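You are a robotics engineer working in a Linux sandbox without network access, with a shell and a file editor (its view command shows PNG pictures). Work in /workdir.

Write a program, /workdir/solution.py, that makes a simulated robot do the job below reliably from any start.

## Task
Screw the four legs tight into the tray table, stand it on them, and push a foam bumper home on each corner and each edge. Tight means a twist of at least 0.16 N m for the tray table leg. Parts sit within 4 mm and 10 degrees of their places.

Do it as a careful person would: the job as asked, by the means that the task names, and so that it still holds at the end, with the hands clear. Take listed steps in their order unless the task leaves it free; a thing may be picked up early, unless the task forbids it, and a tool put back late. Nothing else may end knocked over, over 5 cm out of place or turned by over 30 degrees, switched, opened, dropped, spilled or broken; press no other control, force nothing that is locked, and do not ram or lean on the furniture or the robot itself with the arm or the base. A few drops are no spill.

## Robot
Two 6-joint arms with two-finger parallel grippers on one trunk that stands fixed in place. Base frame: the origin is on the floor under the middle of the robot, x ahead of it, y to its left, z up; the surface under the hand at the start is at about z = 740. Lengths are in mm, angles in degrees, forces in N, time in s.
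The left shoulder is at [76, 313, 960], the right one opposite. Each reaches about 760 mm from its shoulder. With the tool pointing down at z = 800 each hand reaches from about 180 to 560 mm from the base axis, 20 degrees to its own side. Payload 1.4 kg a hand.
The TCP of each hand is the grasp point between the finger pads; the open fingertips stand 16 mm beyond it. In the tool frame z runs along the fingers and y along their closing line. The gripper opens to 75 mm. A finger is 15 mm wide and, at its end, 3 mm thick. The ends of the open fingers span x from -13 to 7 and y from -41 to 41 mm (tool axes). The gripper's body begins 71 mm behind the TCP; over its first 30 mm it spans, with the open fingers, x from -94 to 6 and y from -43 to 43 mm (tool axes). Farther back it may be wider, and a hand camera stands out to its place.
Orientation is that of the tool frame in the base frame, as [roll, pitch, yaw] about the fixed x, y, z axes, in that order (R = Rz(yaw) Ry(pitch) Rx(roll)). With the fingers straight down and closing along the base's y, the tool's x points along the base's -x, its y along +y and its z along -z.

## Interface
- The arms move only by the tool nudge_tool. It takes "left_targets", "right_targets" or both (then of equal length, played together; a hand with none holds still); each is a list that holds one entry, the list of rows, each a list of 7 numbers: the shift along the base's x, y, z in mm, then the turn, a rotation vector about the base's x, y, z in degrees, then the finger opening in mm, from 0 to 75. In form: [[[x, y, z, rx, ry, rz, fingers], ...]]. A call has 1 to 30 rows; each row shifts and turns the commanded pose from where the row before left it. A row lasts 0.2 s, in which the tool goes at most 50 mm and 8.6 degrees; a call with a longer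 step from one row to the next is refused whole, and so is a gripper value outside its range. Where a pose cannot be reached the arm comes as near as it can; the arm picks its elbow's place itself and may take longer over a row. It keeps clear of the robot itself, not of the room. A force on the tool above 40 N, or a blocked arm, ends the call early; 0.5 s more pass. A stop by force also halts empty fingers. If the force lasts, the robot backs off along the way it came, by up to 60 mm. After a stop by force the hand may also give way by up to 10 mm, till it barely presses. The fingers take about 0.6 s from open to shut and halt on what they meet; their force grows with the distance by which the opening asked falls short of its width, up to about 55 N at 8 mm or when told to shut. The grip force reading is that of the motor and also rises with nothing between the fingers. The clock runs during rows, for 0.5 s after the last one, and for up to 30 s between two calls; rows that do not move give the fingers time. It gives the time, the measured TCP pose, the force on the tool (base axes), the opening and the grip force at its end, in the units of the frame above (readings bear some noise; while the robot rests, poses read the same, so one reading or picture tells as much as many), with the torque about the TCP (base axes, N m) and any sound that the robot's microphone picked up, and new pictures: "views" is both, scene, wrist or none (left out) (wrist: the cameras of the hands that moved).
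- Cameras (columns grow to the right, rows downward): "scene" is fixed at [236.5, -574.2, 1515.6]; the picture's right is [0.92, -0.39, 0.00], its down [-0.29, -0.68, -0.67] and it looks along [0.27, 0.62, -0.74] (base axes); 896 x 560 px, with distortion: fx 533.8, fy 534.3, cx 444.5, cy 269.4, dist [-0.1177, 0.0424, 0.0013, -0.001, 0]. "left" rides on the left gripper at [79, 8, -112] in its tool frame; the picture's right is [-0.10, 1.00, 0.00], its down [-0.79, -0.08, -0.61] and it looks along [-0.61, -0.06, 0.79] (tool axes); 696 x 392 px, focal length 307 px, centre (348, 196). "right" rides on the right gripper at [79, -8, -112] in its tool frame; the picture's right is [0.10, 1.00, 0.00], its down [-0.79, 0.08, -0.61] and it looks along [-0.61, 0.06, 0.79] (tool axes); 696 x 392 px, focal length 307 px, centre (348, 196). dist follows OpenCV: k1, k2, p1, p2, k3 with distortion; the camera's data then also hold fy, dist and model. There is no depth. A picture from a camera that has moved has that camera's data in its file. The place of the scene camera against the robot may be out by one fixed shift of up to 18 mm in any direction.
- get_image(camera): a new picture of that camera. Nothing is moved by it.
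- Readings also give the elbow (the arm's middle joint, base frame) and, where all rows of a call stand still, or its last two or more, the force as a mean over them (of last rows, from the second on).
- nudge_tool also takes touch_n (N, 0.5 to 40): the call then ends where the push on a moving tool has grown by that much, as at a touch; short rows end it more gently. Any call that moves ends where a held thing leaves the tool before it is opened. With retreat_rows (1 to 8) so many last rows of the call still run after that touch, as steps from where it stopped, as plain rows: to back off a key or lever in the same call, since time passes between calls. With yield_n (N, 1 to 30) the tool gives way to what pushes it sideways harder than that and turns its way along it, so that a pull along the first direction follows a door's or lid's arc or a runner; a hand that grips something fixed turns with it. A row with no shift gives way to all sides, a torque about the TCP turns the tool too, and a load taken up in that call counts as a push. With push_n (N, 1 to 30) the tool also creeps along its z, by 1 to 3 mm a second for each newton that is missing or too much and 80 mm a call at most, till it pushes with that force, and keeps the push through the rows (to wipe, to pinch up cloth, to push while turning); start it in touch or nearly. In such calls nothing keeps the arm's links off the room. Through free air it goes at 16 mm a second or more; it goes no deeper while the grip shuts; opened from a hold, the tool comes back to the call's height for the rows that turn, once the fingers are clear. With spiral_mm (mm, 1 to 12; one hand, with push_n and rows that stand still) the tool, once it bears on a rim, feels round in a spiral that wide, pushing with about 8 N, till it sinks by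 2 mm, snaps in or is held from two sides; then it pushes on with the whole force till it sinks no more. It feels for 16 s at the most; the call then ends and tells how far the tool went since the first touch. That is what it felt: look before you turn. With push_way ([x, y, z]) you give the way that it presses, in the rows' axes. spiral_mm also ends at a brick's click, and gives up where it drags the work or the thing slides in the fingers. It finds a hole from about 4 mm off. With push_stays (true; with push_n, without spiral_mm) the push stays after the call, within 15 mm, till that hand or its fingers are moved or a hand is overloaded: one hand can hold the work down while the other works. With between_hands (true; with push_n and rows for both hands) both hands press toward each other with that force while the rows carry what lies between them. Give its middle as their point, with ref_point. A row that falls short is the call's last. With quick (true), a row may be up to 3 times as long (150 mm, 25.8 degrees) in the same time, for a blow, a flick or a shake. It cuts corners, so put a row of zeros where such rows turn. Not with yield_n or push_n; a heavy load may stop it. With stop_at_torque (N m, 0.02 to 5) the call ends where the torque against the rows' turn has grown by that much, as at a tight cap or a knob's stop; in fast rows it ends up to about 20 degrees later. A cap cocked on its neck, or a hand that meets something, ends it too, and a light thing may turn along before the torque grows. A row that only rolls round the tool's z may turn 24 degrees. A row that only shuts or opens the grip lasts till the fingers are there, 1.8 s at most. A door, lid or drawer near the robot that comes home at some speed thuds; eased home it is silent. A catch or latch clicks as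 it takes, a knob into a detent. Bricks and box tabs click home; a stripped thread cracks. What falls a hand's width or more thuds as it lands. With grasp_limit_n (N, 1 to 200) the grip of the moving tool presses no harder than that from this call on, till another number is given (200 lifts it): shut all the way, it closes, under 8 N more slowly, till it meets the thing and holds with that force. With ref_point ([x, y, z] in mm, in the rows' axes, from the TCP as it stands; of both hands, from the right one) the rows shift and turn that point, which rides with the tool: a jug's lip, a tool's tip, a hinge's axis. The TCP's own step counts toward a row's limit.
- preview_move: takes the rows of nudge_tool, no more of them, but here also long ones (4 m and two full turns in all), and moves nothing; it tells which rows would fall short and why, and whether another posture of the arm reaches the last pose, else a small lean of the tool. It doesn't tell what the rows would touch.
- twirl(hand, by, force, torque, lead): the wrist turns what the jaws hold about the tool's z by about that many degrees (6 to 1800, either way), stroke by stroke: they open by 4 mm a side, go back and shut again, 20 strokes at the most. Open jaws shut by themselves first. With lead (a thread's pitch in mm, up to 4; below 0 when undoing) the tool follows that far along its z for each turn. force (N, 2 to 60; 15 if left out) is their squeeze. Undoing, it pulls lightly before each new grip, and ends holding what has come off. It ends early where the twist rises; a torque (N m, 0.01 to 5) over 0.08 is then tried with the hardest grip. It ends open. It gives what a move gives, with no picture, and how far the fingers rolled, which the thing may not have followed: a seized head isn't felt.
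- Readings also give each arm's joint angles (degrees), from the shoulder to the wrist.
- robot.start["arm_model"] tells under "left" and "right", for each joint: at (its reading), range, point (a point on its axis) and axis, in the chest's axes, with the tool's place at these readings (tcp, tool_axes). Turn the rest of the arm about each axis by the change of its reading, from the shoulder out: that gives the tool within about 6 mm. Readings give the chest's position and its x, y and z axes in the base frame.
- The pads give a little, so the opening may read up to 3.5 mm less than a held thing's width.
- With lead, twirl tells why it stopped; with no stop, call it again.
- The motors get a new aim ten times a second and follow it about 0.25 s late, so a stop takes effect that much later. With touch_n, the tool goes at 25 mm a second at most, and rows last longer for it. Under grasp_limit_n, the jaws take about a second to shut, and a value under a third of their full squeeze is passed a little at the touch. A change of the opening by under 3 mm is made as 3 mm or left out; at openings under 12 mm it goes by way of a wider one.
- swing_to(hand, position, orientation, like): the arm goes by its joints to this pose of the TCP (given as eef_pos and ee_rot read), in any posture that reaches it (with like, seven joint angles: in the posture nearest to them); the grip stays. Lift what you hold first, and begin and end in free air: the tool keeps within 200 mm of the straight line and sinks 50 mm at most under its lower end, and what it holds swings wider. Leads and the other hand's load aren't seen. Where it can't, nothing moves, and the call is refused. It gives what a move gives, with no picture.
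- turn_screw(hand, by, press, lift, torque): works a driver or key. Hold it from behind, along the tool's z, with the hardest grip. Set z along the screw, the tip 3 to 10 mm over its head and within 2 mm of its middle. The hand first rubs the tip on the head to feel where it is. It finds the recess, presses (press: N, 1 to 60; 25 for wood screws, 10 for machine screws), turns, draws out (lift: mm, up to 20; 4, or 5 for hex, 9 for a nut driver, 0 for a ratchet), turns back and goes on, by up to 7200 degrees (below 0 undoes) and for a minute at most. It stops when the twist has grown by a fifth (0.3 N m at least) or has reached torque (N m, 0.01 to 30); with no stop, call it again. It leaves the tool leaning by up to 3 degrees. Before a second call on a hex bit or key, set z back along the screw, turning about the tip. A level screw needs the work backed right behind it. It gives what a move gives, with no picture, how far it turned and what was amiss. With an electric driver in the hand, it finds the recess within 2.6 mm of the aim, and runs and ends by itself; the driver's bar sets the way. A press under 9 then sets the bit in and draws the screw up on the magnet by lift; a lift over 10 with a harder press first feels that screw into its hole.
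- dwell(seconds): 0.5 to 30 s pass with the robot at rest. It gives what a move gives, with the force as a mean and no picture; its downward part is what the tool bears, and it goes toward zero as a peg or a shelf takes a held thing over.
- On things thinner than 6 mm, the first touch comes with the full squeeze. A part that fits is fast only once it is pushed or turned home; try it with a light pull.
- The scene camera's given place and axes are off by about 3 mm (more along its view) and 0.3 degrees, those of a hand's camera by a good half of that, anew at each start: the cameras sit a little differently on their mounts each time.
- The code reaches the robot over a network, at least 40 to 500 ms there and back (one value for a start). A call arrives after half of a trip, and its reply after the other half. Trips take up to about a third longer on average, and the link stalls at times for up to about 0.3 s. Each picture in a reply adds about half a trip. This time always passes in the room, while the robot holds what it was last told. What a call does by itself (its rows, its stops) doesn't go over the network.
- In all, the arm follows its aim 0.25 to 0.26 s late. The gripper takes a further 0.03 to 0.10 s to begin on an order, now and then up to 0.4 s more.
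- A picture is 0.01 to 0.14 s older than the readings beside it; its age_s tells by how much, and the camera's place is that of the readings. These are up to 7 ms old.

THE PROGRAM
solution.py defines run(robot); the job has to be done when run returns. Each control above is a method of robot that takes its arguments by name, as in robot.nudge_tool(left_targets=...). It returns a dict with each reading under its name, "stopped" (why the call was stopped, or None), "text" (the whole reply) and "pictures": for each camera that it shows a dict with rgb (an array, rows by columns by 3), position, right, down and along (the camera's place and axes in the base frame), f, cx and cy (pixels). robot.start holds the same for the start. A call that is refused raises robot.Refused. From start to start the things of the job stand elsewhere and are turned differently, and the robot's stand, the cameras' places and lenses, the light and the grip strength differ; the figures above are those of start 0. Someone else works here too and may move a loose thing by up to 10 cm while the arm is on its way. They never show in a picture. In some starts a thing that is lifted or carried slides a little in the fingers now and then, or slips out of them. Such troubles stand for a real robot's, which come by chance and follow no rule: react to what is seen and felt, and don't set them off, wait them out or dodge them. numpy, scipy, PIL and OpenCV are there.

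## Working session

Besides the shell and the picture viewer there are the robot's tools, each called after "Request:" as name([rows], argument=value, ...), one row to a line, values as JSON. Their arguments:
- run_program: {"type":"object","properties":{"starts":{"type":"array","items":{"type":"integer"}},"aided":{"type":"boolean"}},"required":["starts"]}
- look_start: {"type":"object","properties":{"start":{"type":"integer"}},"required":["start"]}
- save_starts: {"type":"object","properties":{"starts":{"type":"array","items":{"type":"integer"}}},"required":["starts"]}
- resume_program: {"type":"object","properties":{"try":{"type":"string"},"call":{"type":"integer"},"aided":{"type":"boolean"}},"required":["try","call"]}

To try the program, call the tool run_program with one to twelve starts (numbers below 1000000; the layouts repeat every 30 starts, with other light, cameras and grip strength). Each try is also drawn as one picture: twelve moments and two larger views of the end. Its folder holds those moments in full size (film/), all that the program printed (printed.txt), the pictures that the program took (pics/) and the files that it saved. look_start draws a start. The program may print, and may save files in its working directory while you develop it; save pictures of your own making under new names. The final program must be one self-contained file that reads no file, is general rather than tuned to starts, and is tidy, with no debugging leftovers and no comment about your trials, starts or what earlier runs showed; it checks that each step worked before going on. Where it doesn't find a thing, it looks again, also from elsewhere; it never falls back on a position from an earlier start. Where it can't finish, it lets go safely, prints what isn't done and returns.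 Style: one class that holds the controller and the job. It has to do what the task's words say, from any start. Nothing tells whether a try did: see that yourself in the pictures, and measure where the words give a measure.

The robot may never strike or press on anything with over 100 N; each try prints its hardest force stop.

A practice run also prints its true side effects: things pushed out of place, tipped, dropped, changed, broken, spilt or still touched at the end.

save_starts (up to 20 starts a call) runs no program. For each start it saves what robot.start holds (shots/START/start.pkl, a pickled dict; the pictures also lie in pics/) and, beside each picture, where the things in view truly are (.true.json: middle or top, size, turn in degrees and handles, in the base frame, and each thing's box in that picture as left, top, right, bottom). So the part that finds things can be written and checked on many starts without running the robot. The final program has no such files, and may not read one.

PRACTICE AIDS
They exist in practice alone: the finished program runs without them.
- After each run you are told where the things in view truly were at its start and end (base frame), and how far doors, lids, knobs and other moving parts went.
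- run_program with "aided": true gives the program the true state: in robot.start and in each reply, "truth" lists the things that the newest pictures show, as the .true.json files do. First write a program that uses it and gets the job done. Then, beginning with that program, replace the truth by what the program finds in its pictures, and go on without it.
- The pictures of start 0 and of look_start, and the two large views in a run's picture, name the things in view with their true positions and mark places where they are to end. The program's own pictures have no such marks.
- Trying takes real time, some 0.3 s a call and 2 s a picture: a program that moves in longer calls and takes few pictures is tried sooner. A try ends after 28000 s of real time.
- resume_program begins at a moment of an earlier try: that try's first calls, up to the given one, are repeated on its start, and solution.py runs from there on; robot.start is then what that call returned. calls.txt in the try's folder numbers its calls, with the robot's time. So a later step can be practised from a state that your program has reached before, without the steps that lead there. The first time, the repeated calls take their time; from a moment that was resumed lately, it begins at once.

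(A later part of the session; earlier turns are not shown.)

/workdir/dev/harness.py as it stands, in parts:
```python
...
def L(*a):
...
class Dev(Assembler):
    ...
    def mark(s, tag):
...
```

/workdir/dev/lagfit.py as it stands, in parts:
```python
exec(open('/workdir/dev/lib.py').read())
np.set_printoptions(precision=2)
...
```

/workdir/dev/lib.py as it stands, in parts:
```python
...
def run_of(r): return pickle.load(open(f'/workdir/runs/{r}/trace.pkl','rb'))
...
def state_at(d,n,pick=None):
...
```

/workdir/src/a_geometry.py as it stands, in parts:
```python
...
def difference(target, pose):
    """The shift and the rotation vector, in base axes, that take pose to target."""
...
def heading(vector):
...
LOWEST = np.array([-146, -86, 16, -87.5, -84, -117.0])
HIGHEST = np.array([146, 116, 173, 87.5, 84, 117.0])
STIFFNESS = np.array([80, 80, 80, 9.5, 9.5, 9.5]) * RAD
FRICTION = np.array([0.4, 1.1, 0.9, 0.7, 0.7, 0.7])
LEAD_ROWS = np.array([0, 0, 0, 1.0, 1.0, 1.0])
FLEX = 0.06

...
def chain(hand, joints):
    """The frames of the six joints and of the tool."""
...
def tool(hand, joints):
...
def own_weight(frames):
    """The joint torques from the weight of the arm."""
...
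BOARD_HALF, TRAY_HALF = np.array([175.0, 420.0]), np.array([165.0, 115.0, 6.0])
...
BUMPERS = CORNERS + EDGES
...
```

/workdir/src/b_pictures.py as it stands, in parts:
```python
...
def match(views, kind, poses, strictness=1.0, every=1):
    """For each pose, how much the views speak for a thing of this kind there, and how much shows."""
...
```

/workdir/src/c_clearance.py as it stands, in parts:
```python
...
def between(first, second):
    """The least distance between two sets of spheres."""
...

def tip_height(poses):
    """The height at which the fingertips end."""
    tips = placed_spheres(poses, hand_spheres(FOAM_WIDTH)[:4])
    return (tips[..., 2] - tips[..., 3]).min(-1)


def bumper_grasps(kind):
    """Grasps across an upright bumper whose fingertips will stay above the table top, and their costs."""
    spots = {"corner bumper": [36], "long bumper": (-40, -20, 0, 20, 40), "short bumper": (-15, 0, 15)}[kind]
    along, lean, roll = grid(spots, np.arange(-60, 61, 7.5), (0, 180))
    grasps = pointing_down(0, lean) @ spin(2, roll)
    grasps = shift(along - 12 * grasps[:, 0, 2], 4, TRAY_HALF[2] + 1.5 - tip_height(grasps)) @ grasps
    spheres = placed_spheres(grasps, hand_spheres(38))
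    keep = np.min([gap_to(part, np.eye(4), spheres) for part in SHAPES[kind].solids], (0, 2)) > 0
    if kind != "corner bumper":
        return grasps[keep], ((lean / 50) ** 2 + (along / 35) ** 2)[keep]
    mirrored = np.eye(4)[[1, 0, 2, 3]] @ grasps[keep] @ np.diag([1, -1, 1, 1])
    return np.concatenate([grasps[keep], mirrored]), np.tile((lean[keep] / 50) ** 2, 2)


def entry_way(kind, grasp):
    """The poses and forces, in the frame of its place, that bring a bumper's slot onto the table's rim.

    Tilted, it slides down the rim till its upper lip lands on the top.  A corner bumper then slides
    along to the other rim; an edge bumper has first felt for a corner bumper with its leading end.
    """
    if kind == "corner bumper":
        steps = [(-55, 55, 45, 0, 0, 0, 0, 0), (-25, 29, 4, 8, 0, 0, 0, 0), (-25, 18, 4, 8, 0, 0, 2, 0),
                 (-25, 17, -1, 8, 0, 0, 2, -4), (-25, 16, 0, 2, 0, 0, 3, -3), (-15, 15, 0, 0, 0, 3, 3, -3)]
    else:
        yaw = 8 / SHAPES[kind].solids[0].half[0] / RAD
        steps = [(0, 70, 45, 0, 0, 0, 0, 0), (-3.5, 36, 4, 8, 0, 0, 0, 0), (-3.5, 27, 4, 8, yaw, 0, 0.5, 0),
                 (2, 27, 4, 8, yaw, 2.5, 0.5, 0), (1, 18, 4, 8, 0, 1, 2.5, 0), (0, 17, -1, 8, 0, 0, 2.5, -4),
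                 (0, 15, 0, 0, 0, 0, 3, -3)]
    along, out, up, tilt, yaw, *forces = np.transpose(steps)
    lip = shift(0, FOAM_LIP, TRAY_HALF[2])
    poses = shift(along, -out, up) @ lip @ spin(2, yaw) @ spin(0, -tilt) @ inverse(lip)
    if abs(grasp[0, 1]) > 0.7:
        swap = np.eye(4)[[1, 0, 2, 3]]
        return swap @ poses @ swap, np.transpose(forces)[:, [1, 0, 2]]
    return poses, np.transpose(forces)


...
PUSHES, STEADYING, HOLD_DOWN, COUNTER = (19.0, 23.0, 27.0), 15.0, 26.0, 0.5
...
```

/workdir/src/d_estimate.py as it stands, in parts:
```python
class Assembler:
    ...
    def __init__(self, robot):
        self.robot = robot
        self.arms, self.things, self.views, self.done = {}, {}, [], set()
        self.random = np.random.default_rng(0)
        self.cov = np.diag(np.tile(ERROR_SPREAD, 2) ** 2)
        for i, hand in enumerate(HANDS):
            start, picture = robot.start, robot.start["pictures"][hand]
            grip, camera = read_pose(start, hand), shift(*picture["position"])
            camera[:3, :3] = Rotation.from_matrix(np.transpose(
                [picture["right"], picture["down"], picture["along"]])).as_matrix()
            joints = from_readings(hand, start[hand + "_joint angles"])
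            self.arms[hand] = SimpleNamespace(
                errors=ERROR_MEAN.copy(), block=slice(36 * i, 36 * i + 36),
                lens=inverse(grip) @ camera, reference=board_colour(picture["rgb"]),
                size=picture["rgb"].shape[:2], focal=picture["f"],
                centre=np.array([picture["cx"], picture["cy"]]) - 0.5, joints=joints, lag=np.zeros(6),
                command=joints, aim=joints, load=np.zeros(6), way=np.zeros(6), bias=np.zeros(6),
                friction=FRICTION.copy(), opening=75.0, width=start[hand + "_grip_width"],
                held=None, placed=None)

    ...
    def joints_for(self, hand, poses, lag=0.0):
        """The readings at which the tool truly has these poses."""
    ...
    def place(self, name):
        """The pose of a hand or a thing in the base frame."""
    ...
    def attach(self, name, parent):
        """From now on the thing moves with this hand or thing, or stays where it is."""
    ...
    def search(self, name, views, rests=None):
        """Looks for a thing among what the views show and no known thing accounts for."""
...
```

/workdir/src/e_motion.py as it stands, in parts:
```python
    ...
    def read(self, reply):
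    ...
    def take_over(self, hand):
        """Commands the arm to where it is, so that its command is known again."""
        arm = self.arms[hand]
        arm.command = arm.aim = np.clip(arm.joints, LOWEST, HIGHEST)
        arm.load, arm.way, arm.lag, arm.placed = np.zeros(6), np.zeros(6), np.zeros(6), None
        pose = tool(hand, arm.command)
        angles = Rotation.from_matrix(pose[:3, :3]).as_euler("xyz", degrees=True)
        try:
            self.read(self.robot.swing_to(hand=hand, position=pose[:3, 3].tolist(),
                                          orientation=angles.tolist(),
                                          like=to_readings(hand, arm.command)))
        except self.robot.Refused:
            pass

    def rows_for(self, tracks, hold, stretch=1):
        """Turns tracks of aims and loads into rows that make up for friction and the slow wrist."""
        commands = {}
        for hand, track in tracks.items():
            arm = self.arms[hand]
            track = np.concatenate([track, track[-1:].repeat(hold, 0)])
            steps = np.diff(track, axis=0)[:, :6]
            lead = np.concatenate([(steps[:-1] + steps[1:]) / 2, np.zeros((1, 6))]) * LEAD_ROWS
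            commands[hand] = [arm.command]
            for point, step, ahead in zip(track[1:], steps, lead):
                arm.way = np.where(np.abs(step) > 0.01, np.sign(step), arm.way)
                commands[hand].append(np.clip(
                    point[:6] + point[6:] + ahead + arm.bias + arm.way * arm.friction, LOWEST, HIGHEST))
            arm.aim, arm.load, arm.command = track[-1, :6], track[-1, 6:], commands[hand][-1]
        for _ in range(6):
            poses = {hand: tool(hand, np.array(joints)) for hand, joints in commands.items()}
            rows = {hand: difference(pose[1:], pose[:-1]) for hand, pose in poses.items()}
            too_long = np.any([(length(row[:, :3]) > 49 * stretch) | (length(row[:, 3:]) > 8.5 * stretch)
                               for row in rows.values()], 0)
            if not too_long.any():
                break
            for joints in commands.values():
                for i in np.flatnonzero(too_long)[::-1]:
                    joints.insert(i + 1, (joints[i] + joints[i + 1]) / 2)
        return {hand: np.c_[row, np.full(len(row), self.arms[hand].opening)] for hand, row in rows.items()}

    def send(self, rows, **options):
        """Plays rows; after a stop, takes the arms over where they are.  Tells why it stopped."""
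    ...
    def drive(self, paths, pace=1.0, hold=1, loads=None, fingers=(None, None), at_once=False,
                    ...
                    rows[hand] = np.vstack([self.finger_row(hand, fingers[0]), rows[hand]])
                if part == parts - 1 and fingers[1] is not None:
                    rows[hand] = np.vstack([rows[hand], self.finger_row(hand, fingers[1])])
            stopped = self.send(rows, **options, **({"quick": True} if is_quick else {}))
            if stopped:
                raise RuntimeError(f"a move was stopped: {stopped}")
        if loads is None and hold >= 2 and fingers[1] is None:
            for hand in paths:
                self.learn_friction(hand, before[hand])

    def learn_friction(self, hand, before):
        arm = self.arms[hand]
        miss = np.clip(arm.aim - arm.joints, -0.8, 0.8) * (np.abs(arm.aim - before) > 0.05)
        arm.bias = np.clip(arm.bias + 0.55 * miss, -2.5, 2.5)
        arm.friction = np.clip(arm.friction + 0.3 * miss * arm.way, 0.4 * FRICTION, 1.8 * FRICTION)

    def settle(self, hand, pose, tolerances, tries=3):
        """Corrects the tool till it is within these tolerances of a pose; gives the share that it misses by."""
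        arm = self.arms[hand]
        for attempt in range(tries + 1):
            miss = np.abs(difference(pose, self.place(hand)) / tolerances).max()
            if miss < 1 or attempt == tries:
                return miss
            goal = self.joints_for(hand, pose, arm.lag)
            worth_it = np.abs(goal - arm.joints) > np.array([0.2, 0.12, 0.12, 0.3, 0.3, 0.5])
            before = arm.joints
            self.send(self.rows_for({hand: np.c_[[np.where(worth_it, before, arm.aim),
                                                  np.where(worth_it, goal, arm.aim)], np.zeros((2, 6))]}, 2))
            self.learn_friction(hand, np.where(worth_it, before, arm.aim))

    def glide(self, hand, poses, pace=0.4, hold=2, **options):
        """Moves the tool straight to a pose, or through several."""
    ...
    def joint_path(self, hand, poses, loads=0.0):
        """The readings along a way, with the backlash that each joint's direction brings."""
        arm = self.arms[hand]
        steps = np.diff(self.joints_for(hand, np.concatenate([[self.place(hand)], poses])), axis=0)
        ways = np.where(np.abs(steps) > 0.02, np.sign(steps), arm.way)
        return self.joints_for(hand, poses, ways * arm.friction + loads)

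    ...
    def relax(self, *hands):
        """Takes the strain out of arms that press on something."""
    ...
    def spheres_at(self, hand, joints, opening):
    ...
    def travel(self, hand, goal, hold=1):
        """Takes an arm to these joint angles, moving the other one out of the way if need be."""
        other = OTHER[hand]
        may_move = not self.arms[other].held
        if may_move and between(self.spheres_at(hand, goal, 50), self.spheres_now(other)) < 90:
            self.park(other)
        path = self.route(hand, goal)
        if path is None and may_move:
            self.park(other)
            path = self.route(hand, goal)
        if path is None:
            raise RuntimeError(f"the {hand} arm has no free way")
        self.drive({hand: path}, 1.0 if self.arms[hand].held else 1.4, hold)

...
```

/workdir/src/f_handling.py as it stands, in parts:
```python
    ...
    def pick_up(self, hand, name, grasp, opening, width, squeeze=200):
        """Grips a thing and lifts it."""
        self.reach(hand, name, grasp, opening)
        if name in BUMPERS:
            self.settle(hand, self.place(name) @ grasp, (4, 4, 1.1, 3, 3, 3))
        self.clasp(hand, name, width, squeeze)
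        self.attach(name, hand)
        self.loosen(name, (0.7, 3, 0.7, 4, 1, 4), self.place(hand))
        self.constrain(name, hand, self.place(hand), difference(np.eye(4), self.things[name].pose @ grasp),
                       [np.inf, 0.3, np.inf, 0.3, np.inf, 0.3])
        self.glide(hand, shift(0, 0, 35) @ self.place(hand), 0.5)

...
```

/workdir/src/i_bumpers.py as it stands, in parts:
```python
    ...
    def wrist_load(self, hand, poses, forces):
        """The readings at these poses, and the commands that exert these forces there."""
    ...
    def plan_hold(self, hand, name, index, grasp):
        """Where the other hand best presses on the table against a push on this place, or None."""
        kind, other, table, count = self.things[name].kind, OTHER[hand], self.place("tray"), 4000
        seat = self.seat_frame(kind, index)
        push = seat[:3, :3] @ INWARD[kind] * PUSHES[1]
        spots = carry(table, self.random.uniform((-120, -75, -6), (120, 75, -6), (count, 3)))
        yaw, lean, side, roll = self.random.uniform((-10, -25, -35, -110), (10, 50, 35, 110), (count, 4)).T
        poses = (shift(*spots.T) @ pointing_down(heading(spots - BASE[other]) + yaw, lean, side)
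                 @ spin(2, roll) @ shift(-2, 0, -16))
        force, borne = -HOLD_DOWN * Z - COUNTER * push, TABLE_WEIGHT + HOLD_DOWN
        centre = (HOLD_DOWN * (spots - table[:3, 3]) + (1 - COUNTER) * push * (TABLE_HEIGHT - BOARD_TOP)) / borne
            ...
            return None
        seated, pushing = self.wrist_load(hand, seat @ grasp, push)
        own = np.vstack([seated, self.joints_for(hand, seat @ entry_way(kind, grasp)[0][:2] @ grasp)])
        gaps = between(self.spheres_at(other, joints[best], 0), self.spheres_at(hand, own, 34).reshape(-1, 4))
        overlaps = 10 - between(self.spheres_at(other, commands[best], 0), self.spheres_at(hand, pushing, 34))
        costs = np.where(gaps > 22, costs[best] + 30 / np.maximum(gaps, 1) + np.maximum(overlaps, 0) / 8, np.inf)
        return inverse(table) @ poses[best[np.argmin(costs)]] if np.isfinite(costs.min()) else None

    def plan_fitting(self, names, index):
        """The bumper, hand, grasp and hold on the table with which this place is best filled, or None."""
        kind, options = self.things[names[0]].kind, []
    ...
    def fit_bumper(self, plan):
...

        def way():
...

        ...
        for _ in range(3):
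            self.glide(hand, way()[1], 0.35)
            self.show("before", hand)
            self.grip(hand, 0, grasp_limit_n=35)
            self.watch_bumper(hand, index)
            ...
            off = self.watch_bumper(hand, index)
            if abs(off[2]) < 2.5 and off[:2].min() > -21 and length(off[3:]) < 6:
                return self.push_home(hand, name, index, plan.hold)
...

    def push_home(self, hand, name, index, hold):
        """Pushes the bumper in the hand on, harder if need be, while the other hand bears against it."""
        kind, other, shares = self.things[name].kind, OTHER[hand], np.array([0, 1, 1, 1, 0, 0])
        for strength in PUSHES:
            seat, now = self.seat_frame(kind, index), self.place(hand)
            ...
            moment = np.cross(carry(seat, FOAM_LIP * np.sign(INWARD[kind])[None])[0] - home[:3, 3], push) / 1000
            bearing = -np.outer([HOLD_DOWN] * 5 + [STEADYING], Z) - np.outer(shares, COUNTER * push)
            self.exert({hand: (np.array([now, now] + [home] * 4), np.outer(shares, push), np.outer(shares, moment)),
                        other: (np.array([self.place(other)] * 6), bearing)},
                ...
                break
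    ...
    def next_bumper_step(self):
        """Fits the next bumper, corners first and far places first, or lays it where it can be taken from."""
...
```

View /workdir/pics/o.png

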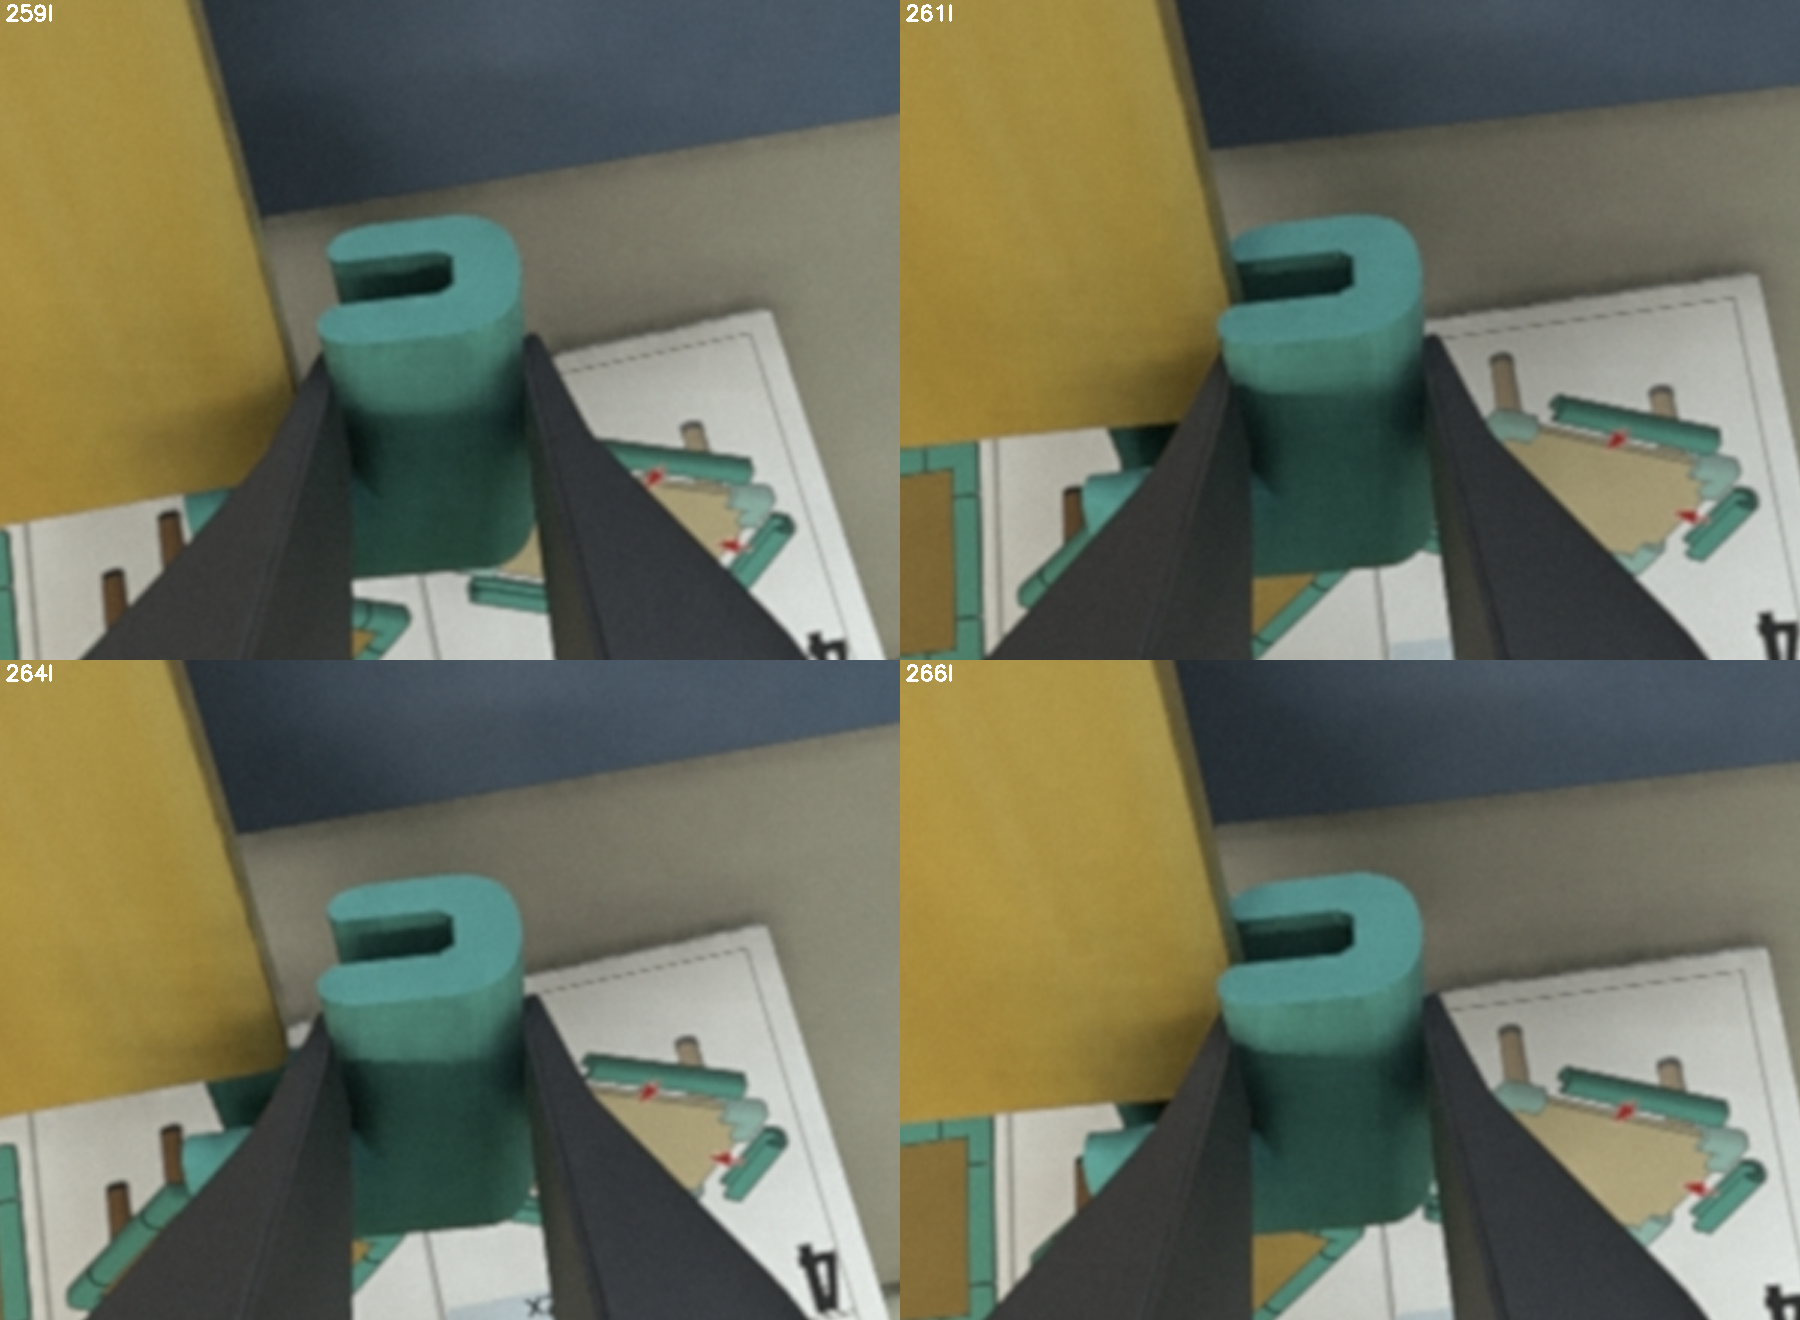

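```bash
cd /workdir; cat > dev/x.py <<'E'
exec(open('/workdir/dev/lib.py').read())
import re,collections
np.set_printoptions(precision=1)
seen=collections.Counter()
for r in ['0%d_start22'%i for i in (11,17,18,19,25,35)]:
    d=run_of(r)
    for c in d['calls']:
        ls=[l for l in c['text'].split('\n') if not re.match(r'^(time|left_|right_|chest|truth)',l)]
        t=' | '.join(ls)
        k=re.sub(r'-?[\d.]+','#',t)[:200]
        if seen[k]<2: print(r,c['n'],c['call'][0],t[:420])
        seen[k]+=1
    print(r,[(n,state_at(d,n).arms['left'].bias[1:4]) for n in sorted(d['marks'])][::3])
E
python3 dev/x.py | cut -c1-700
```

```text
011_start22 31 nudge_tool left joints allow a turn about the tool's z of: [220.0, -20.0]
011_start22 32 nudge_tool left joints allow a turn about the tool's z of: [220.0, -20.0]
011_start22 34 nudge_tool left joints allow a turn about the tool's z of: [220.0, -20.0] | the left tool went since the first touch: [0.0, 0.9, -0.3]
011_start22 35 swing_to 
011_start22 [(36, array([-0.4, -0.4,  0.3]))]
017_start22 158 nudge_tool right joints allow a turn about the tool's z of: [130.0, -130.0]
017_start22 [(141, array([ 0.3, -0.3, -0.5])), (157, array([ 0.2, -0.5, -0.4])), (211, array([ 0.9, -0.8, -0.2]))]
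018_start22 216 nudge_tool right joints allow a turn about the tool's z of: [90.0, -150.0]
018_start22 220 nudge_tool left joints allow a turn about the tool's z of: [150.0, -90.0] | right joints allow a turn about the tool's z of: [80.0, -160.0]
018_start22 221 nudge_tool left joints allow a turn about the tool's z of: [150.0, -90.0] | right joints allow a turn about the tool's z of: [80.0, -160.0]
018_start22 226 nudge_tool right joints allow a turn about the tool's z of: [50.0, -200.0] | heard: thud
018_start22 [(211, array([ 0.9, -0.8, -0.2]))]
019_start22 [(211, array([ 0.9, -0.8, -0.2]))]
025_start22 [(235, array([ 0.7, -1.6,  0.7]))]
035_start22 267 nudge_tool left hand out of reach, approached as far as the arm can: row 13 (row 13: the arm would meet the other arm; short by 7.0 mm and 1.0 degrees) | left joints allow a turn about the tool's z of: [140.0, -100.0] | right joints allow a turn about the tool's z of: [80.0, -160.0] | stops so far: 1 | stopped in row 14 (left hand): the arm was blocked (hand on something outside); the commanded pose is now the measured one
035_start22 268 swing_to stops so far: 1
035_start22 269 swing_to stops so far: 1
035_start22 [(247, array([ 0.7, -1.6,  0.7])), (266, array([ 1.1, -1.7,  0.5]))]
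```

```bash
cd /workdir; cat > dev/x.py <<'E'
exec(open('/workdir/dev/lib.py').read())
np.set_printoptions(precision=1)
F=np.array([.3,1.15,.85,.7,.55,.4])
for r in ['0%d_start22'%i for i in (10,11,12,13,14,15,16,17,19,25,32,35)]:
    try: d=run_of(r)
    except: continue
    for m,h,st in d['trace']:
        st=pickle.loads(st);arm=st['arms'][h]
        if h!='left' or np.abs(arm['load']).max()>0 or (arm['held'] and (arm['held']=='tray' or st['things'][arm['held']]['seat'] is not None)): continue
        e=arm['lag']-arm['way']*F;q=arm['joints']
        print(r[:3],m,'q',q.round(0),'way',arm['way'][1:4].astype(int),'e',e,'w',own_weight(chain(h,q))[1:5],'cart',difference(tool(h,q+e),tool(h,q))[:3],arm['held'] or '')
E
python3 dev/x.py | cut -c1-220
```

```text
010 14 q [-19.  33.  89.  42. -18. -80.] way [ 1  1 -1] e [-0.1 -0.1 -0.1  0.4 -0.6  0.1] w [10.1  5.4  0.4  0.1] cart [-0.9  1.4  0.6] 
010 16 q [-13.  34.  79.  62.   1.  -0.] way [ 1  1 -1] e [ 0.4  0.1 -0.5  0.4 -0.2 -0.2] w [10.   5.2  0.1 -0. ] cart [1.3 2.7 1.8] 
010 22 q [-13.  35.  80.  60.   1.  -1.] way [-1 -1  1] e [ 0.4 -0.9  0.   0.  -0.  -0.1] w [10.2  5.2  0.1 -0. ] cart [1.5 2.6 5.6] leg 4
010 24 q [-38.  13. 109.  52.   1.  -3.] way [-1  1 -1] e [-0.  -0.5 -0.4  0.4  0.   0.7] w [ 7.   5.   0.1 -0. ] cart [ 1.1 -0.3  3.8] leg 4
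010 26 q [-38.  14. 110.  50.   2.  -2.] way [ 1  1 -1] e [-0.2 -0.4 -0.2  0.3 -0.1  0.1] w [ 7.1  5.   0.1 -0. ] cart [-0.2 -0.5  2.7] leg 4
010 32 q [-38.  14. 110.  49.   2.  -2.] way [ 1  1 -1] e [ 0.  -0.   0.3 -0.2 -0.3  0.1] w [ 7.1  5.   0.1 -0. ] cart [-0.1  1.2 -1.1] leg 4
010 34 q [-38.  14. 111.  49.   2.  -2.] way [ 1  1 -1] e [ 0.1  0.8  1.4 -1.8 -0.4  0.2] w [ 7.1  4.9  0.1 -0. ] cart [ -0.4   2.8 -10. ] leg 4
010 36 q [-38.  14. 111.  49.   2.  -2.] way [ 1  1 -1] e [ 0.2  2.2  2.5 -3.3 -0.6  0.2] w [ 7.1  4.9  0.1 -0. ] cart [ -1.8   4.9 -21.3] leg 4
011 32 q [-30.   2. 124.  48.   1. -93.] way [-1  1 -1] e [ 0.1 -0.3 -0.1  0.1  0.1  0.3] w [ 5.3  5.   0.2 -0.1] cart [ 0.9 -0.1  2.3] leg 4
011 36 q [-28.   3. 127.  44.   3. -92.] way [0 0 0] e [ 0.1  0.2  0.2 -0.4 -0.  -0. ] w [ 5.3  4.9  0.2 -0.1] cart [ 0.3  0.3 -1.5] leg 4
011 42 q [-49.   5. 124.  46.  -1.  87.] way [-1  1 -1] e [-0.3  0.4  0.3 -1.   0.1  0.4] w [5.6 4.9 0.1 0.1] cart [-0.1 -3.  -2.9] leg 4
012 44 q [-50.   5. 124.  45.  -1.  87.] way [-1  1 -1] e [-0.   0.4 -0.  -0.1  0.1  0.2] w [5.6 4.9 0.2 0.1] cart [-0.1 -0.6 -1.7] 
012 47 q [-30.   4. 126.  44.  -0. -94.] way [-1  1 -1] e [ 0.  -0.1 -0.2  0.   0.5  0.1] w [ 5.4  4.9  0.2 -0.1] cart [ 0.2 -1.7  1.8] 
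012 64 q [-29.   3. 125.  46.   1. -93.] way [-1  1 -1] e [ 0.1  0.1 -0.3 -0.1  0.3  0.3] w [ 5.4  4.9  0.2 -0.1] cart [ 1.4 -1.2  1. ] 
012 80 q [-29.   3. 125.  46.   1. -93.] way [-1  1 -1] e [ 0.1  0.4 -0.4 -0.1  0.8  0.5] w [ 5.4  4.9  0.2 -0.1] cart [ 0.8 -2.8  0.7] 
012 85 q [-45.  12. 116.  46.   1.  40.] way [0 0 0] e [ 0.  -0.   0.1  0.  -0.   0.5] w [6.6 4.9 0.1 0. ] cart [ 0.1  0.6 -0.2] 
014 14 q [ 25.  28. 105.  31.   8. -69.] way [-1  1 -1] e [ 0.  -0.5 -0.4  0.4 -0.2 -0.3] w [ 9.   4.9  0.4 -0.1] cart [1.5 1.6 4.8] 
014 16 q [12. 34. 98. 41.  1. 16.] way [ 1 -1  1] e [-0.2  0.2 -0.1 -0.1 -0.1 -0.1] w [9.5 4.7 0.1 0. ] cart [ 0.5 -1.  -1.1] 
015 14 q [-13.  33.  79.  62.   1.  -1.] way [ 1  1 -1] e [ 0.3  0.1 -0.3  0.3 -0.3 -0.1] w [10.   5.3  0.1 -0. ] cart [0.8 3.  0.5] 
015 19 q [-21.  32.  81.  61.   1. -56.] way [ 1  1 -1] e [-0.1 -0.3 -0.4  0.1 -0.3  0.2] w [ 9.8  5.2  0.1 -0.1] cart [ 1.6 -0.2  3.4] leg 4
015 27 q [-21.  32.  82.  60.   1. -55.] way [-1 -1  1] e [-0.1 -1.1  0.1 -0.2  0.2 -0.1] w [ 9.9  5.2  0.1 -0.1] cart [ 0.9 -1.9  6.9] leg 4
015 35 q [-21.  32.  82.  60.   1. -55.] way [-1 -1  1] e [-0.1 -1.2  0.3 -0.4  0.2 -0.2] w [ 9.8  5.2  0.1 -0.1] cart [ 0.7 -2.   6.7] leg 4
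015 43 q [-21.  32.  82.  60.   1. -55.] way [-1 -1  1] e [-0.1 -1.   0.  -0.2  0.3 -0.3] w [ 9.8  5.2  0.1 -0.1] cart [ 0.9 -2.5  6.7] leg 4
015 96 q [-23.  57.  53.  67. -24.   5.] way [ 1  1 -1] e [ 0.5  0.  -0.4  0.3 -0.1  0.3] w [12.5  5.2  0.   0.2] cart [1.7 4.3 1.5] 
015 98 q [-30.  70.  44.  78. -27.  53.] way [ 1 -1  1] e [-0.2 -0.2  1.2 -0.4 -0.6 -0.1] w [13.   4.8 -0.3  0.3] cart [-2.4  1.4 -1.8] 
015 104 q [-51.  21. 132. -37.   5.   4.] way [ 1  1 -1] e [ 0.  -0.2 -0.2 -1.1  0.1  0.3] w [ 7.9  4.8  1.4 -0. ] cart [ 2.8 -3.2  6.7] leg 3
016 14 q [-13.  33.  79.  62.   1.  -1.] way [ 1  1 -1] e [ 0.5  0.1 -0.7  0.5 -0.1 -0.3] w [10.   5.2  0.1 -0. ] cart [1.9 2.9 2.1] 
016 19 q [-20.  30.  83.  61.   0. -66.] way [ 1  1 -1] e [ 0.1 -0.  -0.3  0.1  0.3  0.7] w [ 9.6  5.3  0.1 -0.1] cart [ 0.1 -0.4  1.5] leg 4
016 48 q [-7. 59. 51. 70.  7. -2.] way [ 1  1 -1] e [ 0.2 -0.  -1.8  0.5  0.1  0.3] w [12.6  5.1 -0.  -0.1] cart [6.4 1.  7.3] 
016 50 q [-30.  69.  44.  77. -26.  54.] way [ 1 -1  1] e [ 0.1  0.5  0.3 -0.5 -0.3  0.2] w [12.9  4.8 -0.3  0.3] cart [ 0.1  1.8 -4.4] 
016 55 q [-58.  28. 122. -36.  -5.  -3.] way [ 1  1 -1] e [ 0.2  0.6 -0.8 -1.4  0.1  0.7] w [9.1 5.  1.4 0. ] cart [ 5.8 -4.4  4.7] leg 3
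016 90 q [ -5.  21. 110.  32. -27. -32.] way [ 1  1 -1] e [-0.2  0.8 -0.6  0.4 -0.5  0. ] w [8.1 5.  0.4 0.2] cart [ 0.9  0.1 -1.8] 
016 92 q [ 18.   3. 147. -12. -14. -47.] way [-1  1 -1] e [-0.1  0.8 -0.4 -0.6 -0.3 -0.2] w [5.  4.5 1.  0.1] cart [ 2.9  1.5 -0.8] 
016 94 q [ 17.  12. 142. -15.  13.  19.] way [ 1 -1 -1] e [ 0.1  0.8 -0.3 -1.1 -0.4 -0.5] w [ 6.1  4.2  0.9 -0.1] cart [ 3.4  2.4 -1. ] 
016 101 q [-70.  57.  66.  65. -50.  71.] way [-1  1 -1] e [ 0.2 -0.6 -0.6 -0.2 -1.3  0.8] w [12.   4.7 -0.2  0.4] cart [ 4.2 -2.9  9.8] leg 1
016 139 q [ 1. 37. 90. 38. 19. 71.] way [ 1 -1 -1] e [-0.1  0.5 -0.2 -0.1  0.1 -0.2] w [10.4  5.2  0.4 -0.1] cart [ 0.2 -1.3 -2.8] 
017 141 q [-1. 32. 96. 41. 19. 75.] way [-1  1  1] e [-0.  -0.  -0.4 -0.8  0.2  0.1] w [ 9.6  4.9  0.2 -0.1] cart [ 6.1 -0.9  2.5] 
017 143 q [ 6. 44. 82. 45. 13. -7.] way [ 1 -1  1] e [-0.   0.7 -0.6 -0.1 -0.3  0.4] w [11.   5.   0.2 -0.1] cart [ 2.1  0.9 -3. ] 
017 148 q [  0.  37.  99.  38.   2. 106.] way [ 1  1 -1] e [-0.2  0.2 -0.8  0.3 -0.1 -0. ] w [9.8 4.5 0.2 0. ] cart [ 3.  -1.1  1.5] leg 2
017 152 q [  3.   8. 132.   6.   8.  52.] way [-1  1 -1] e [ 0.1  0.5 -0.2 -1.  -0.   0.4] w [ 6.3  5.   0.8 -0. ] cart [4.3 1.  0.1] 
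017 154 q [-17.  43. 103.  32. -36.  86.] way [ 1 -1  1] e [-0.1  0.6 -0.3 -0.5 -0.1  0.4] w [9.8 3.8 0.  0.4] cart [ 2.1 -1.  -2.7] 
017 161 q [-46.  13. 144. -37.   2.   0.] way [ 1  1 -1] e [ 0.4  0.4 -0.8 -1.2  0.5  1. ] w [ 6.3  4.4  1.3 -0. ] cart [ 6.9 -3.6  5.5] leg 2
017 166 q [-48.  41.  64.  68.   1.  14.] way [-1  1 -1] e [ 0.2 -0.5 -0.3 -0.3 -0.1  0.6] w [11.   5.3  0.1  0. ] cart [ 3.2 -0.7  4.9] 
017 171 q [-30.   5. 117.  52.   1. -64.] way [-1  1 -1] e [ 0.1  0.4 -0.6 -0.1  0.   0.4] w [ 5.8  5.1  0.2 -0.1] cart [ 3.2 -1.3  0.8] leg 2
017 183 q [-29.   6. 119.  49.   2. -63.] way [-1 -1  1] e [ 0.   0.7 -1.  -0.3  0.1  0.2] w [ 5.8  5.   0.1 -0.1] cart [ 5.1 -2.7  0.7] leg 2
019 213 q [-22.  48.  60.  76.   5. -19.] way [ 1  1 -1] e [ 0.4  1.6 -3.1  1.4 -0.2 -0. ] w [11.5  5.  -0.2 -0.1] cart [6.5 1.  0.9] 
032 251 q [-15. -25. 128.  37.  43. -17.] way [-1  1 -1] e [-0.6  1.4 -0.5 -0.6 -0.4 -0.2] w [ 2.4  6.   0.8 -0.3] cart [ 3.9 -2.8 -2.1] 
032 253 q [ 14.  13. 134.  32.  13. -75.] way [ 1  1 -1] e [-0.4  0.6 -1.4  0.5  0.2 -0.3] w [ 5.7  3.8  0.  -0.2] cart [ 6.5 -0.9  2.1] 
032 263 q [-54.  26.  87.  72.  -8.  36.] way [ 1  1 -1] e [ 0.4  0.9 -1.5  0.4 -0.5  0.1] w [ 8.7  4.9 -0.2  0.1] cart [ 5.5 -1.6  0.7] corner bumper 1
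032 269 q [-54.  25.  86.  75.  -8.  35.] way [-1 -1  1] e [ 0.1  0.5 -1.3  0.2 -0.4  0.3] w [ 8.6  4.9 -0.2  0.1] cart [ 4.6 -2.9  2.4] corner bumper 1
032 271 q [-53.  16. 104.  70.  -0.  39.] way [ 1  1 -1] e [ 0.4  0.4 -1.3  0.3 -0.6  0.2] w [ 7.1  4.6 -0.3  0. ] cart [ 6.  -2.1  2.6] corner bumper 1
032 275 q [-53.  16. 104.  70.  -0.  39.] way [ 1  1 -1] e [ 0.4  0.4 -1.4  0.3 -0.6  0.2] w [ 7.1  4.6 -0.3  0. ] cart [ 6.5 -2.3  3.1] corner bumper 1
035 249 q [-12.   6. 131.  37.   7.  78.] way [ 1  1 -1] e [-0.4  0.4 -0.8 -0.3 -0.2 -0.5] w [ 5.4  4.5  0.1 -0. ] cart [ 5.3 -2.3  1.5] 
035 259 q [-19.  42.  62.  65.  -9. -18.] way [-1  1 -1] e [-0.1  1.  -3.2  1.3 -0.2 -0.1] w [11.3  5.4  0.2  0.1] cart [ 6.7 -2.2  6.8] corner bumper 1
035 264 q [-19.  41.  62.  65.  -8. -16.] way [ 1 -1  1] e [-0.2  1.9 -2.9  1.2 -0.3  0.2] w [11.2  5.5  0.3  0.1] cart [ 4.7 -2.6 -1.8] corner bumper 1
```

```bash
cd /workdir; cat > /tmp/ed.py <<'E'
import sys
def sub(f,a,b,n=1):
    p='/workdir/'+f;s=open(p).read()
    assert s.count(a)>=1,(f,a[:60])
    assert n==0 or s.count(a)==n,(f,a[:60],s.count(a))
    open(p,'w').write(s.replace(a,b))
def method(f,name,text):
    """replaces a method (or a function, if name starts with a dot) by text"""
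    import re
    p='/workdir/'+f;s=open(p).read();ind='' if name[0]=='.' else '    ';name=name.lstrip('.')
    m=re.search(r'^'+ind+r'def '+name+r'\(.*?\n(?=\n+'+(r'\S' if not ind else r' {0,4}\S')+r'|\Z)',s if s.endswith('\n') else s+'\n',re.S|re.M);assert m,name
    open(p,'w').write(s[:m.start()]+(text.strip('\n')+'\n' if text.strip() else '')+s[m.end()+(0 if text.strip() else 1):])
E
cp /tmp/ed.py dev/ed.py; cp -r src /workdir/dev/src_0; cat > /tmp/e1.py <<'E'
exec(open('/workdir/dev/ed.py').read())
sub('src/a_geometry.py','''FRICTION = np.array([0.4, 1.1, 0.9, 0.7, 0.7, 0.7])
''','''FRICTION = np.array([0.4, 1.1, 0.9, 0.7, 0.7, 0.7])
IDLE_FRICTION, LOADED_FRICTION = np.array([0.3, 0.7, 0.55, 0.6, 0.5, 0.4]), 0.08 / STIFFNESS
''')
sub('src/d_estimate.py','friction=FRICTION.copy(), opening','friction=IDLE_FRICTION.copy(), lessons=0, rows=0, opening')
sub('src/e_motion.py','''arm.placed = np.zeros(6), np.zeros(6), np.zeros(6), None
''','''arm.placed = np.zeros(6), np.zeros(6), np.zeros(6), None
        arm.rows = 0
''')
sub('src/e_motion.py','''    def rows_for(self''','''    def friction(self, hand, joints):
        """How far each joint's command has to lead for it to move."""
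        return self.arms[hand].friction + LOADED_FRICTION * np.abs(own_weight(chain(hand, joints)))

    def rows_for(self''')
sub('src/e_motion.py','''            for point, step, ahead in zip(track[1:], steps, lead):
                arm.way = np.where(np.abs(step) > 0.01, np.sign(step), arm.way)
                commands[hand].append(np.clip(
                    point[:6] + point[6:] + ahead + arm.bias + arm.way * arm.friction, LOWEST, HIGHEST))
''','''            for point, step, ahead, friction in zip(track[1:], steps, lead, self.friction(hand, track[1:, :6])):
                arm.way = np.where(np.abs(step) > 0.01, np.sign(step), arm.way)
                commands[hand].append(np.clip(
                    point[:6] + point[6:] + ahead + arm.bias + arm.way * friction, LOWEST, HIGHEST))
            arm.rows += len(steps)
''')
method('src/e_motion.py','learn_friction','''
    def learn_friction(self, hand, before):
        arm = self.arms[hand]
        miss = (arm.aim - arm.joints) * (np.abs(arm.aim - before) > 1)
        if np.abs(miss).max() < 1.6:
            arm.lessons += 1
            miss *= max(1 / (arm.lessons + 5), 0.05)
            arm.bias = np.clip(arm.bias + miss, -0.8, 0.8)
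            arm.friction = np.clip(arm.friction + miss * arm.way, 0.4 * IDLE_FRICTION, 2 * IDLE_FRICTION)
''')
method('src/e_motion.py','settle','''
    def settle(self, hand, pose, tolerances, tries=3):
        """Corrects the tool till it is within these tolerances of a pose; gives the share that it misses by."""
        arm = self.arms[hand]
        for attempt in range(tries + 1):
            miss = np.abs(difference(pose, self.place(hand)) / tolerances).max()
            if miss < 1 or attempt == tries:
                return miss
            step = self.joints_for(hand, pose, arm.lag) - arm.joints
            worth_it = np.abs(step) > np.array([0.2, 0.1, 0.1, 0.3, 0.3, 0.5])
            start = np.where(worth_it, arm.joints, arm.aim)
            trim = np.where(step * arm.way > 0, arm.load + arm.aim - start, arm.load * ~worth_it)
            self.send(self.rows_for({hand: np.c_[[start, start + worth_it * step], [trim, trim]]}, 2))
''')
sub('src/e_motion.py','ways * arm.friction + loads)','ways * FRICTION + loads)')
sub('src/e_motion.py','''        may_move = not self.arms[other].held
''','''        may_move = not self.arms[other].held
        if self.arms[hand].rows > 150:
            self.take_over(hand)
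''')
sub('src/e_motion.py','"""Commands the arm to where it is, so that its command is known again."""','"""Commands the arm to where it is: a stop, or many rows, leave its command unknown."""')
sub('src/c_clearance.py','TRAY_HALF[2] + 1.5 - tip_height(grasps)','FINGERTIP - tip_height(grasps)')
sub('src/c_clearance.py','def tip_height(poses):','FINGERTIP = TRAY_HALF[2] + 3.7\n\n\ndef tip_height(poses):')
sub('src/f_handling.py','''            self.settle(hand, self.place(name) @ grasp, (4, 4, 1.1, 3, 3, 3))
''','''            self.settle(hand, self.place(name) @ grasp, (4, 4, 0.9, 3, 3, 3))
            L("   tip", difference(self.place(hand), self.place(name) @ grasp))
            self.relax(hand)
            L("   tip", difference(self.place(hand), self.place(name) @ grasp))
''')
sub('src/f_handling.py','''        self.attach(name, hand)
''','''        L("   tip", difference(self.place(hand), self.place(name) @ grasp))
        self.attach(name, hand)
''')
sub('src/c_clearance.py','''        steps = [(-55, 55, 45, 0, 0, 0, 0, 0), (-25, 29, 4, 8, 0, 0, 0, 0), (-25, 18, 4, 8, 0, 0, 2, 0),
                 (-25, 17, -1, 8, 0, 0, 2, -4), (-25, 16, 0, 2, 0, 0, 3, -3), (-15, 15, 0, 0, 0, 3, 3, -3)]''','''        steps = [(-55, 55, 45, 0, 0, 0, 0, 0), (-25, 29, 5, 9, 0, 0, 0, 0), (-25, 17, 5, 9, 0, 0, 2, 0),
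                 (-25, 16, -1, 9, 0, 0, 2.5, -6), (-25, 15, 0, 2, 0, 0, 4, -4), (-14, 14, 0, 0, 0, 4, 4, -3)]''')
sub('src/c_clearance.py','''        steps = [(0, 70, 45, 0, 0, 0, 0, 0), (-3.5, 36, 4, 8, 0, 0, 0, 0), (-3.5, 27, 4, 8, yaw, 0, 0.5, 0),
                 (2, 27, 4, 8, yaw, 2.5, 0.5, 0), (1, 18, 4, 8, 0, 1, 2.5, 0), (0, 17, -1, 8, 0, 0, 2.5, -4),
                 (0, 15, 0, 0, 0, 0, 3, -3)]''','''        steps = [(0, 70, 45, 0, 0, 0, 0, 0), (-3.5, 36, 5, 9, 0, 0, 0, 0), (-3.5, 27, 5, 9, yaw, 0, 0.5, 0),
                 (2, 27, 5, 9, yaw, 2.5, 0.5, 0), (1, 17, 5, 9, 0, 1, 2.5, 0), (0, 16, -1, 9, 0, 0, 2.5, -6),
                 (0, 14, 0, 0, 0, 0, 4, -3)]''')
sub('src/i_bumpers.py','''        seated, pushing = self.wrist_load(hand, seat @ grasp, push)
        own = np.vstack([seated, self.joints_for(hand, seat @ entry_way(kind, grasp)[0][:2] @ grasp)])
        gaps = between(self.spheres_at(other, joints[best], 0), self.spheres_at(hand, own, 34).reshape(-1, 4))
        overlaps = 10 - between(self.spheres_at(other, commands[best], 0), self.spheres_at(hand, pushing, 34))
        costs = np.where(gaps > 22, costs[best] + 30 / np.maximum(gaps, 1) + np.maximum(overlaps, 0) / 8, np.inf)
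''','''        seated, pushing = self.wrist_load(hand, seat @ grasp, push)
        own = np.vstack([seated, self.joints_for(hand, seat @ entry_way(kind, grasp)[0][:2] @ grasp)])
        gaps = between(self.spheres_at(other, joints[best], 0), self.spheres_at(hand, own, 34).reshape(-1, 4))
        for share in (0.5, 1, 1.2):
            gaps = np.minimum(gaps, between(
                self.spheres_at(other, joints[best] + share * (commands - joints)[best], 0),
                self.spheres_at(hand, seated + share * (pushing - seated), 34)))
        costs = np.where(gaps > 30, costs[best] + 80 / np.maximum(gaps, 1), np.inf)
''')
sub('src/i_bumpers.py','''            self.glide(hand, way()[1], 0.35)
''','''            self.glide(hand, way()[1], 0.35)
            self.settle(hand, way()[1], (3, 3, 2.5, 3, 3, 3), 1)
''')
sub('src/i_bumpers.py','if abs(off[2]) < 2.5 and off[:2].min() > -21 and','if abs(off[2]) < 2 and off[:2].min() > -18.5 and')
sub('src/i_bumpers.py','''np.array([0, 1, 1, 1, 0, 0])
''','''np.array([0.2, 1, 1, 1, 0, 0])
''')
sub('src/i_bumpers.py','''            bearing = -np.outer([HOLD_DOWN] * 5 + [STEADYING], Z) - np.outer(shares, COUNTER * push)
''','''            bearing = -STEADYING * Z - np.outer(shares, COUNTER * push + (HOLD_DOWN - STEADYING) * Z)
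''')
E
python3 /tmp/e1.py; cat > dev/m_b4.py <<'E'
def main(a):
    for arm in a.arms.values():
        if not hasattr(arm,'rows'): arm.rows=999;arm.lessons=0;arm.bias=np.zeros(6);arm.friction=IDLE_FRICTION.copy()
    for i in range(14):
        if a.done>=set(BUMPERS): break
        a.mark('step');a.next_bumper_step()
    L('tray',a.place('tray')[:3,3],heading(a.place('tray')[:3,0]),a.done)
E
time python3 dev/sim.py m_b4 025_start22:247 -v | grep -E "fitting|==|Error|plan|FAIL" | cut -c1-250
```

```text
  fitting 0 [ 506.7 -170.9] None
  fitting 1 [502.5 159.1] corner bumper 1 left 2.1 at [37.6  4.  26. ] [-0.1  0.  -1. ] q [-20.3  35.5  71.4  59.9  -1.7 -20.1] hold [416.5  32.9 904.1] [ 34.1  24.3 101.6  15.5 -13.4  52. ]
  fitting 0 [ 506.7 -170.9] None
  fitting 3 [ 276.7 -173.8] corner bumper 3 right 3.5 at [28.7  4.  26.1] [ 0.6  0.  -0.8] q [ 35.6 -18.8 139.4  26.2  21.8  32.5] hold [409.4 -17.7 904.2] [-30.9  39.9  74.6  44.5  35.8 -23.9]
  fitting 0 [ 506.7 -170.9] None
  fitting 2 [272.6 156.2] None
  plan corner bumper 2 left 4.4 slant 0 at [ 4.  36.  13.3] to [422.3  56.4 907.2] [0. 0. 1.]
  fitting 0 [ 506.7 -170.9] corner bumper 2 right 1.8 at [ 4.  39.1 26.4] [ 0.  -0.3 -1. ] q [17.6 30.3 80.3 53.9  5.9 19.5] hold [370.8 -21.8 905.3] [-42.4  17.  106.4  14.1  13.4 -13.8]
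  fitting 2 [272.5 156.2] corner bumper 4 left 2.4 at [36.   4.  25.3] [ 0.  0. -1.] q [-49.3   8.6 109.7  55.6   0.9  40.8] hold [408.6 -34.8 903.9] [ 21.3  35.1  85.2  47.7 -34.6  38.4]
  fitting 0 [504.6  -5.9] None
  fitting 1 [274.6  -8.8] None
  plan long bumper 1 right 11.0 slant 165 at [  3.1   4.  -14.4] to [384.3  26.3 907.4] [-0. -0. -1.]
  fitting 0 [504.6  -5.9] long bumper 1 left 5.3 at [46.   4.  24.4] [-0.5  0.  -0.9] q [ -19.1   38.2   78.6   45.8   29.3 -111.9] hold [385.7 -27.3 904.3] [ 41.1   7.2 123.1   6.5  15.2  49.8]
  fitting 1 [274.6  -8.8] None
  plan long bumper 2 None
  fitting 1 [ 391.7 -172.3] short bumper 1 right 1.7 at [-0.   4.  25.3] [ 0.  0. -1.] q [18.9 27.8 85.1 66.2  1.4 21.3] hold [386.3  63.1 906.1] [-31.   12.  110.2  27.    6.  -54.9]
  fitting 1 [274.6  -8.8] None
  plan long bumper 2 None
  fitting 0 [387.5 157.6] None
  plan short bumper 2 right 4.6 slant 0 at [-0.   4.  13.3] to [358.6 -83.5 907.7] [0. 0. 1.]
  fitting 1 [274.6  -8.8] None
  plan long bumper 2 None
  fitting 0 [387.5 157.7] short bumper 2 left 1.9 at [ 3.1  4.  26.4] [-0.3  0.  -1. ] q [-26.5  12.7 103.9  43.8  -5.9 -25.8] hold [396.4 -61.2 905.3] [ 23.2  14.2 112.8  26.1 -14.7  69.5]
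  fitting 1 [274.6  -8.8] None
  plan long bumper 2 None
RuntimeError: no bumper can be brought to its place
== 025_start22:247 calls 185 pics 38 t 416 cpu 16
real	0m16.138s
user	0m17.291s
sys	0m1.037s
```

```bash
cd /workdir; python3 build.py m_b4 025_start22 247
```

```text
2391 lines
```

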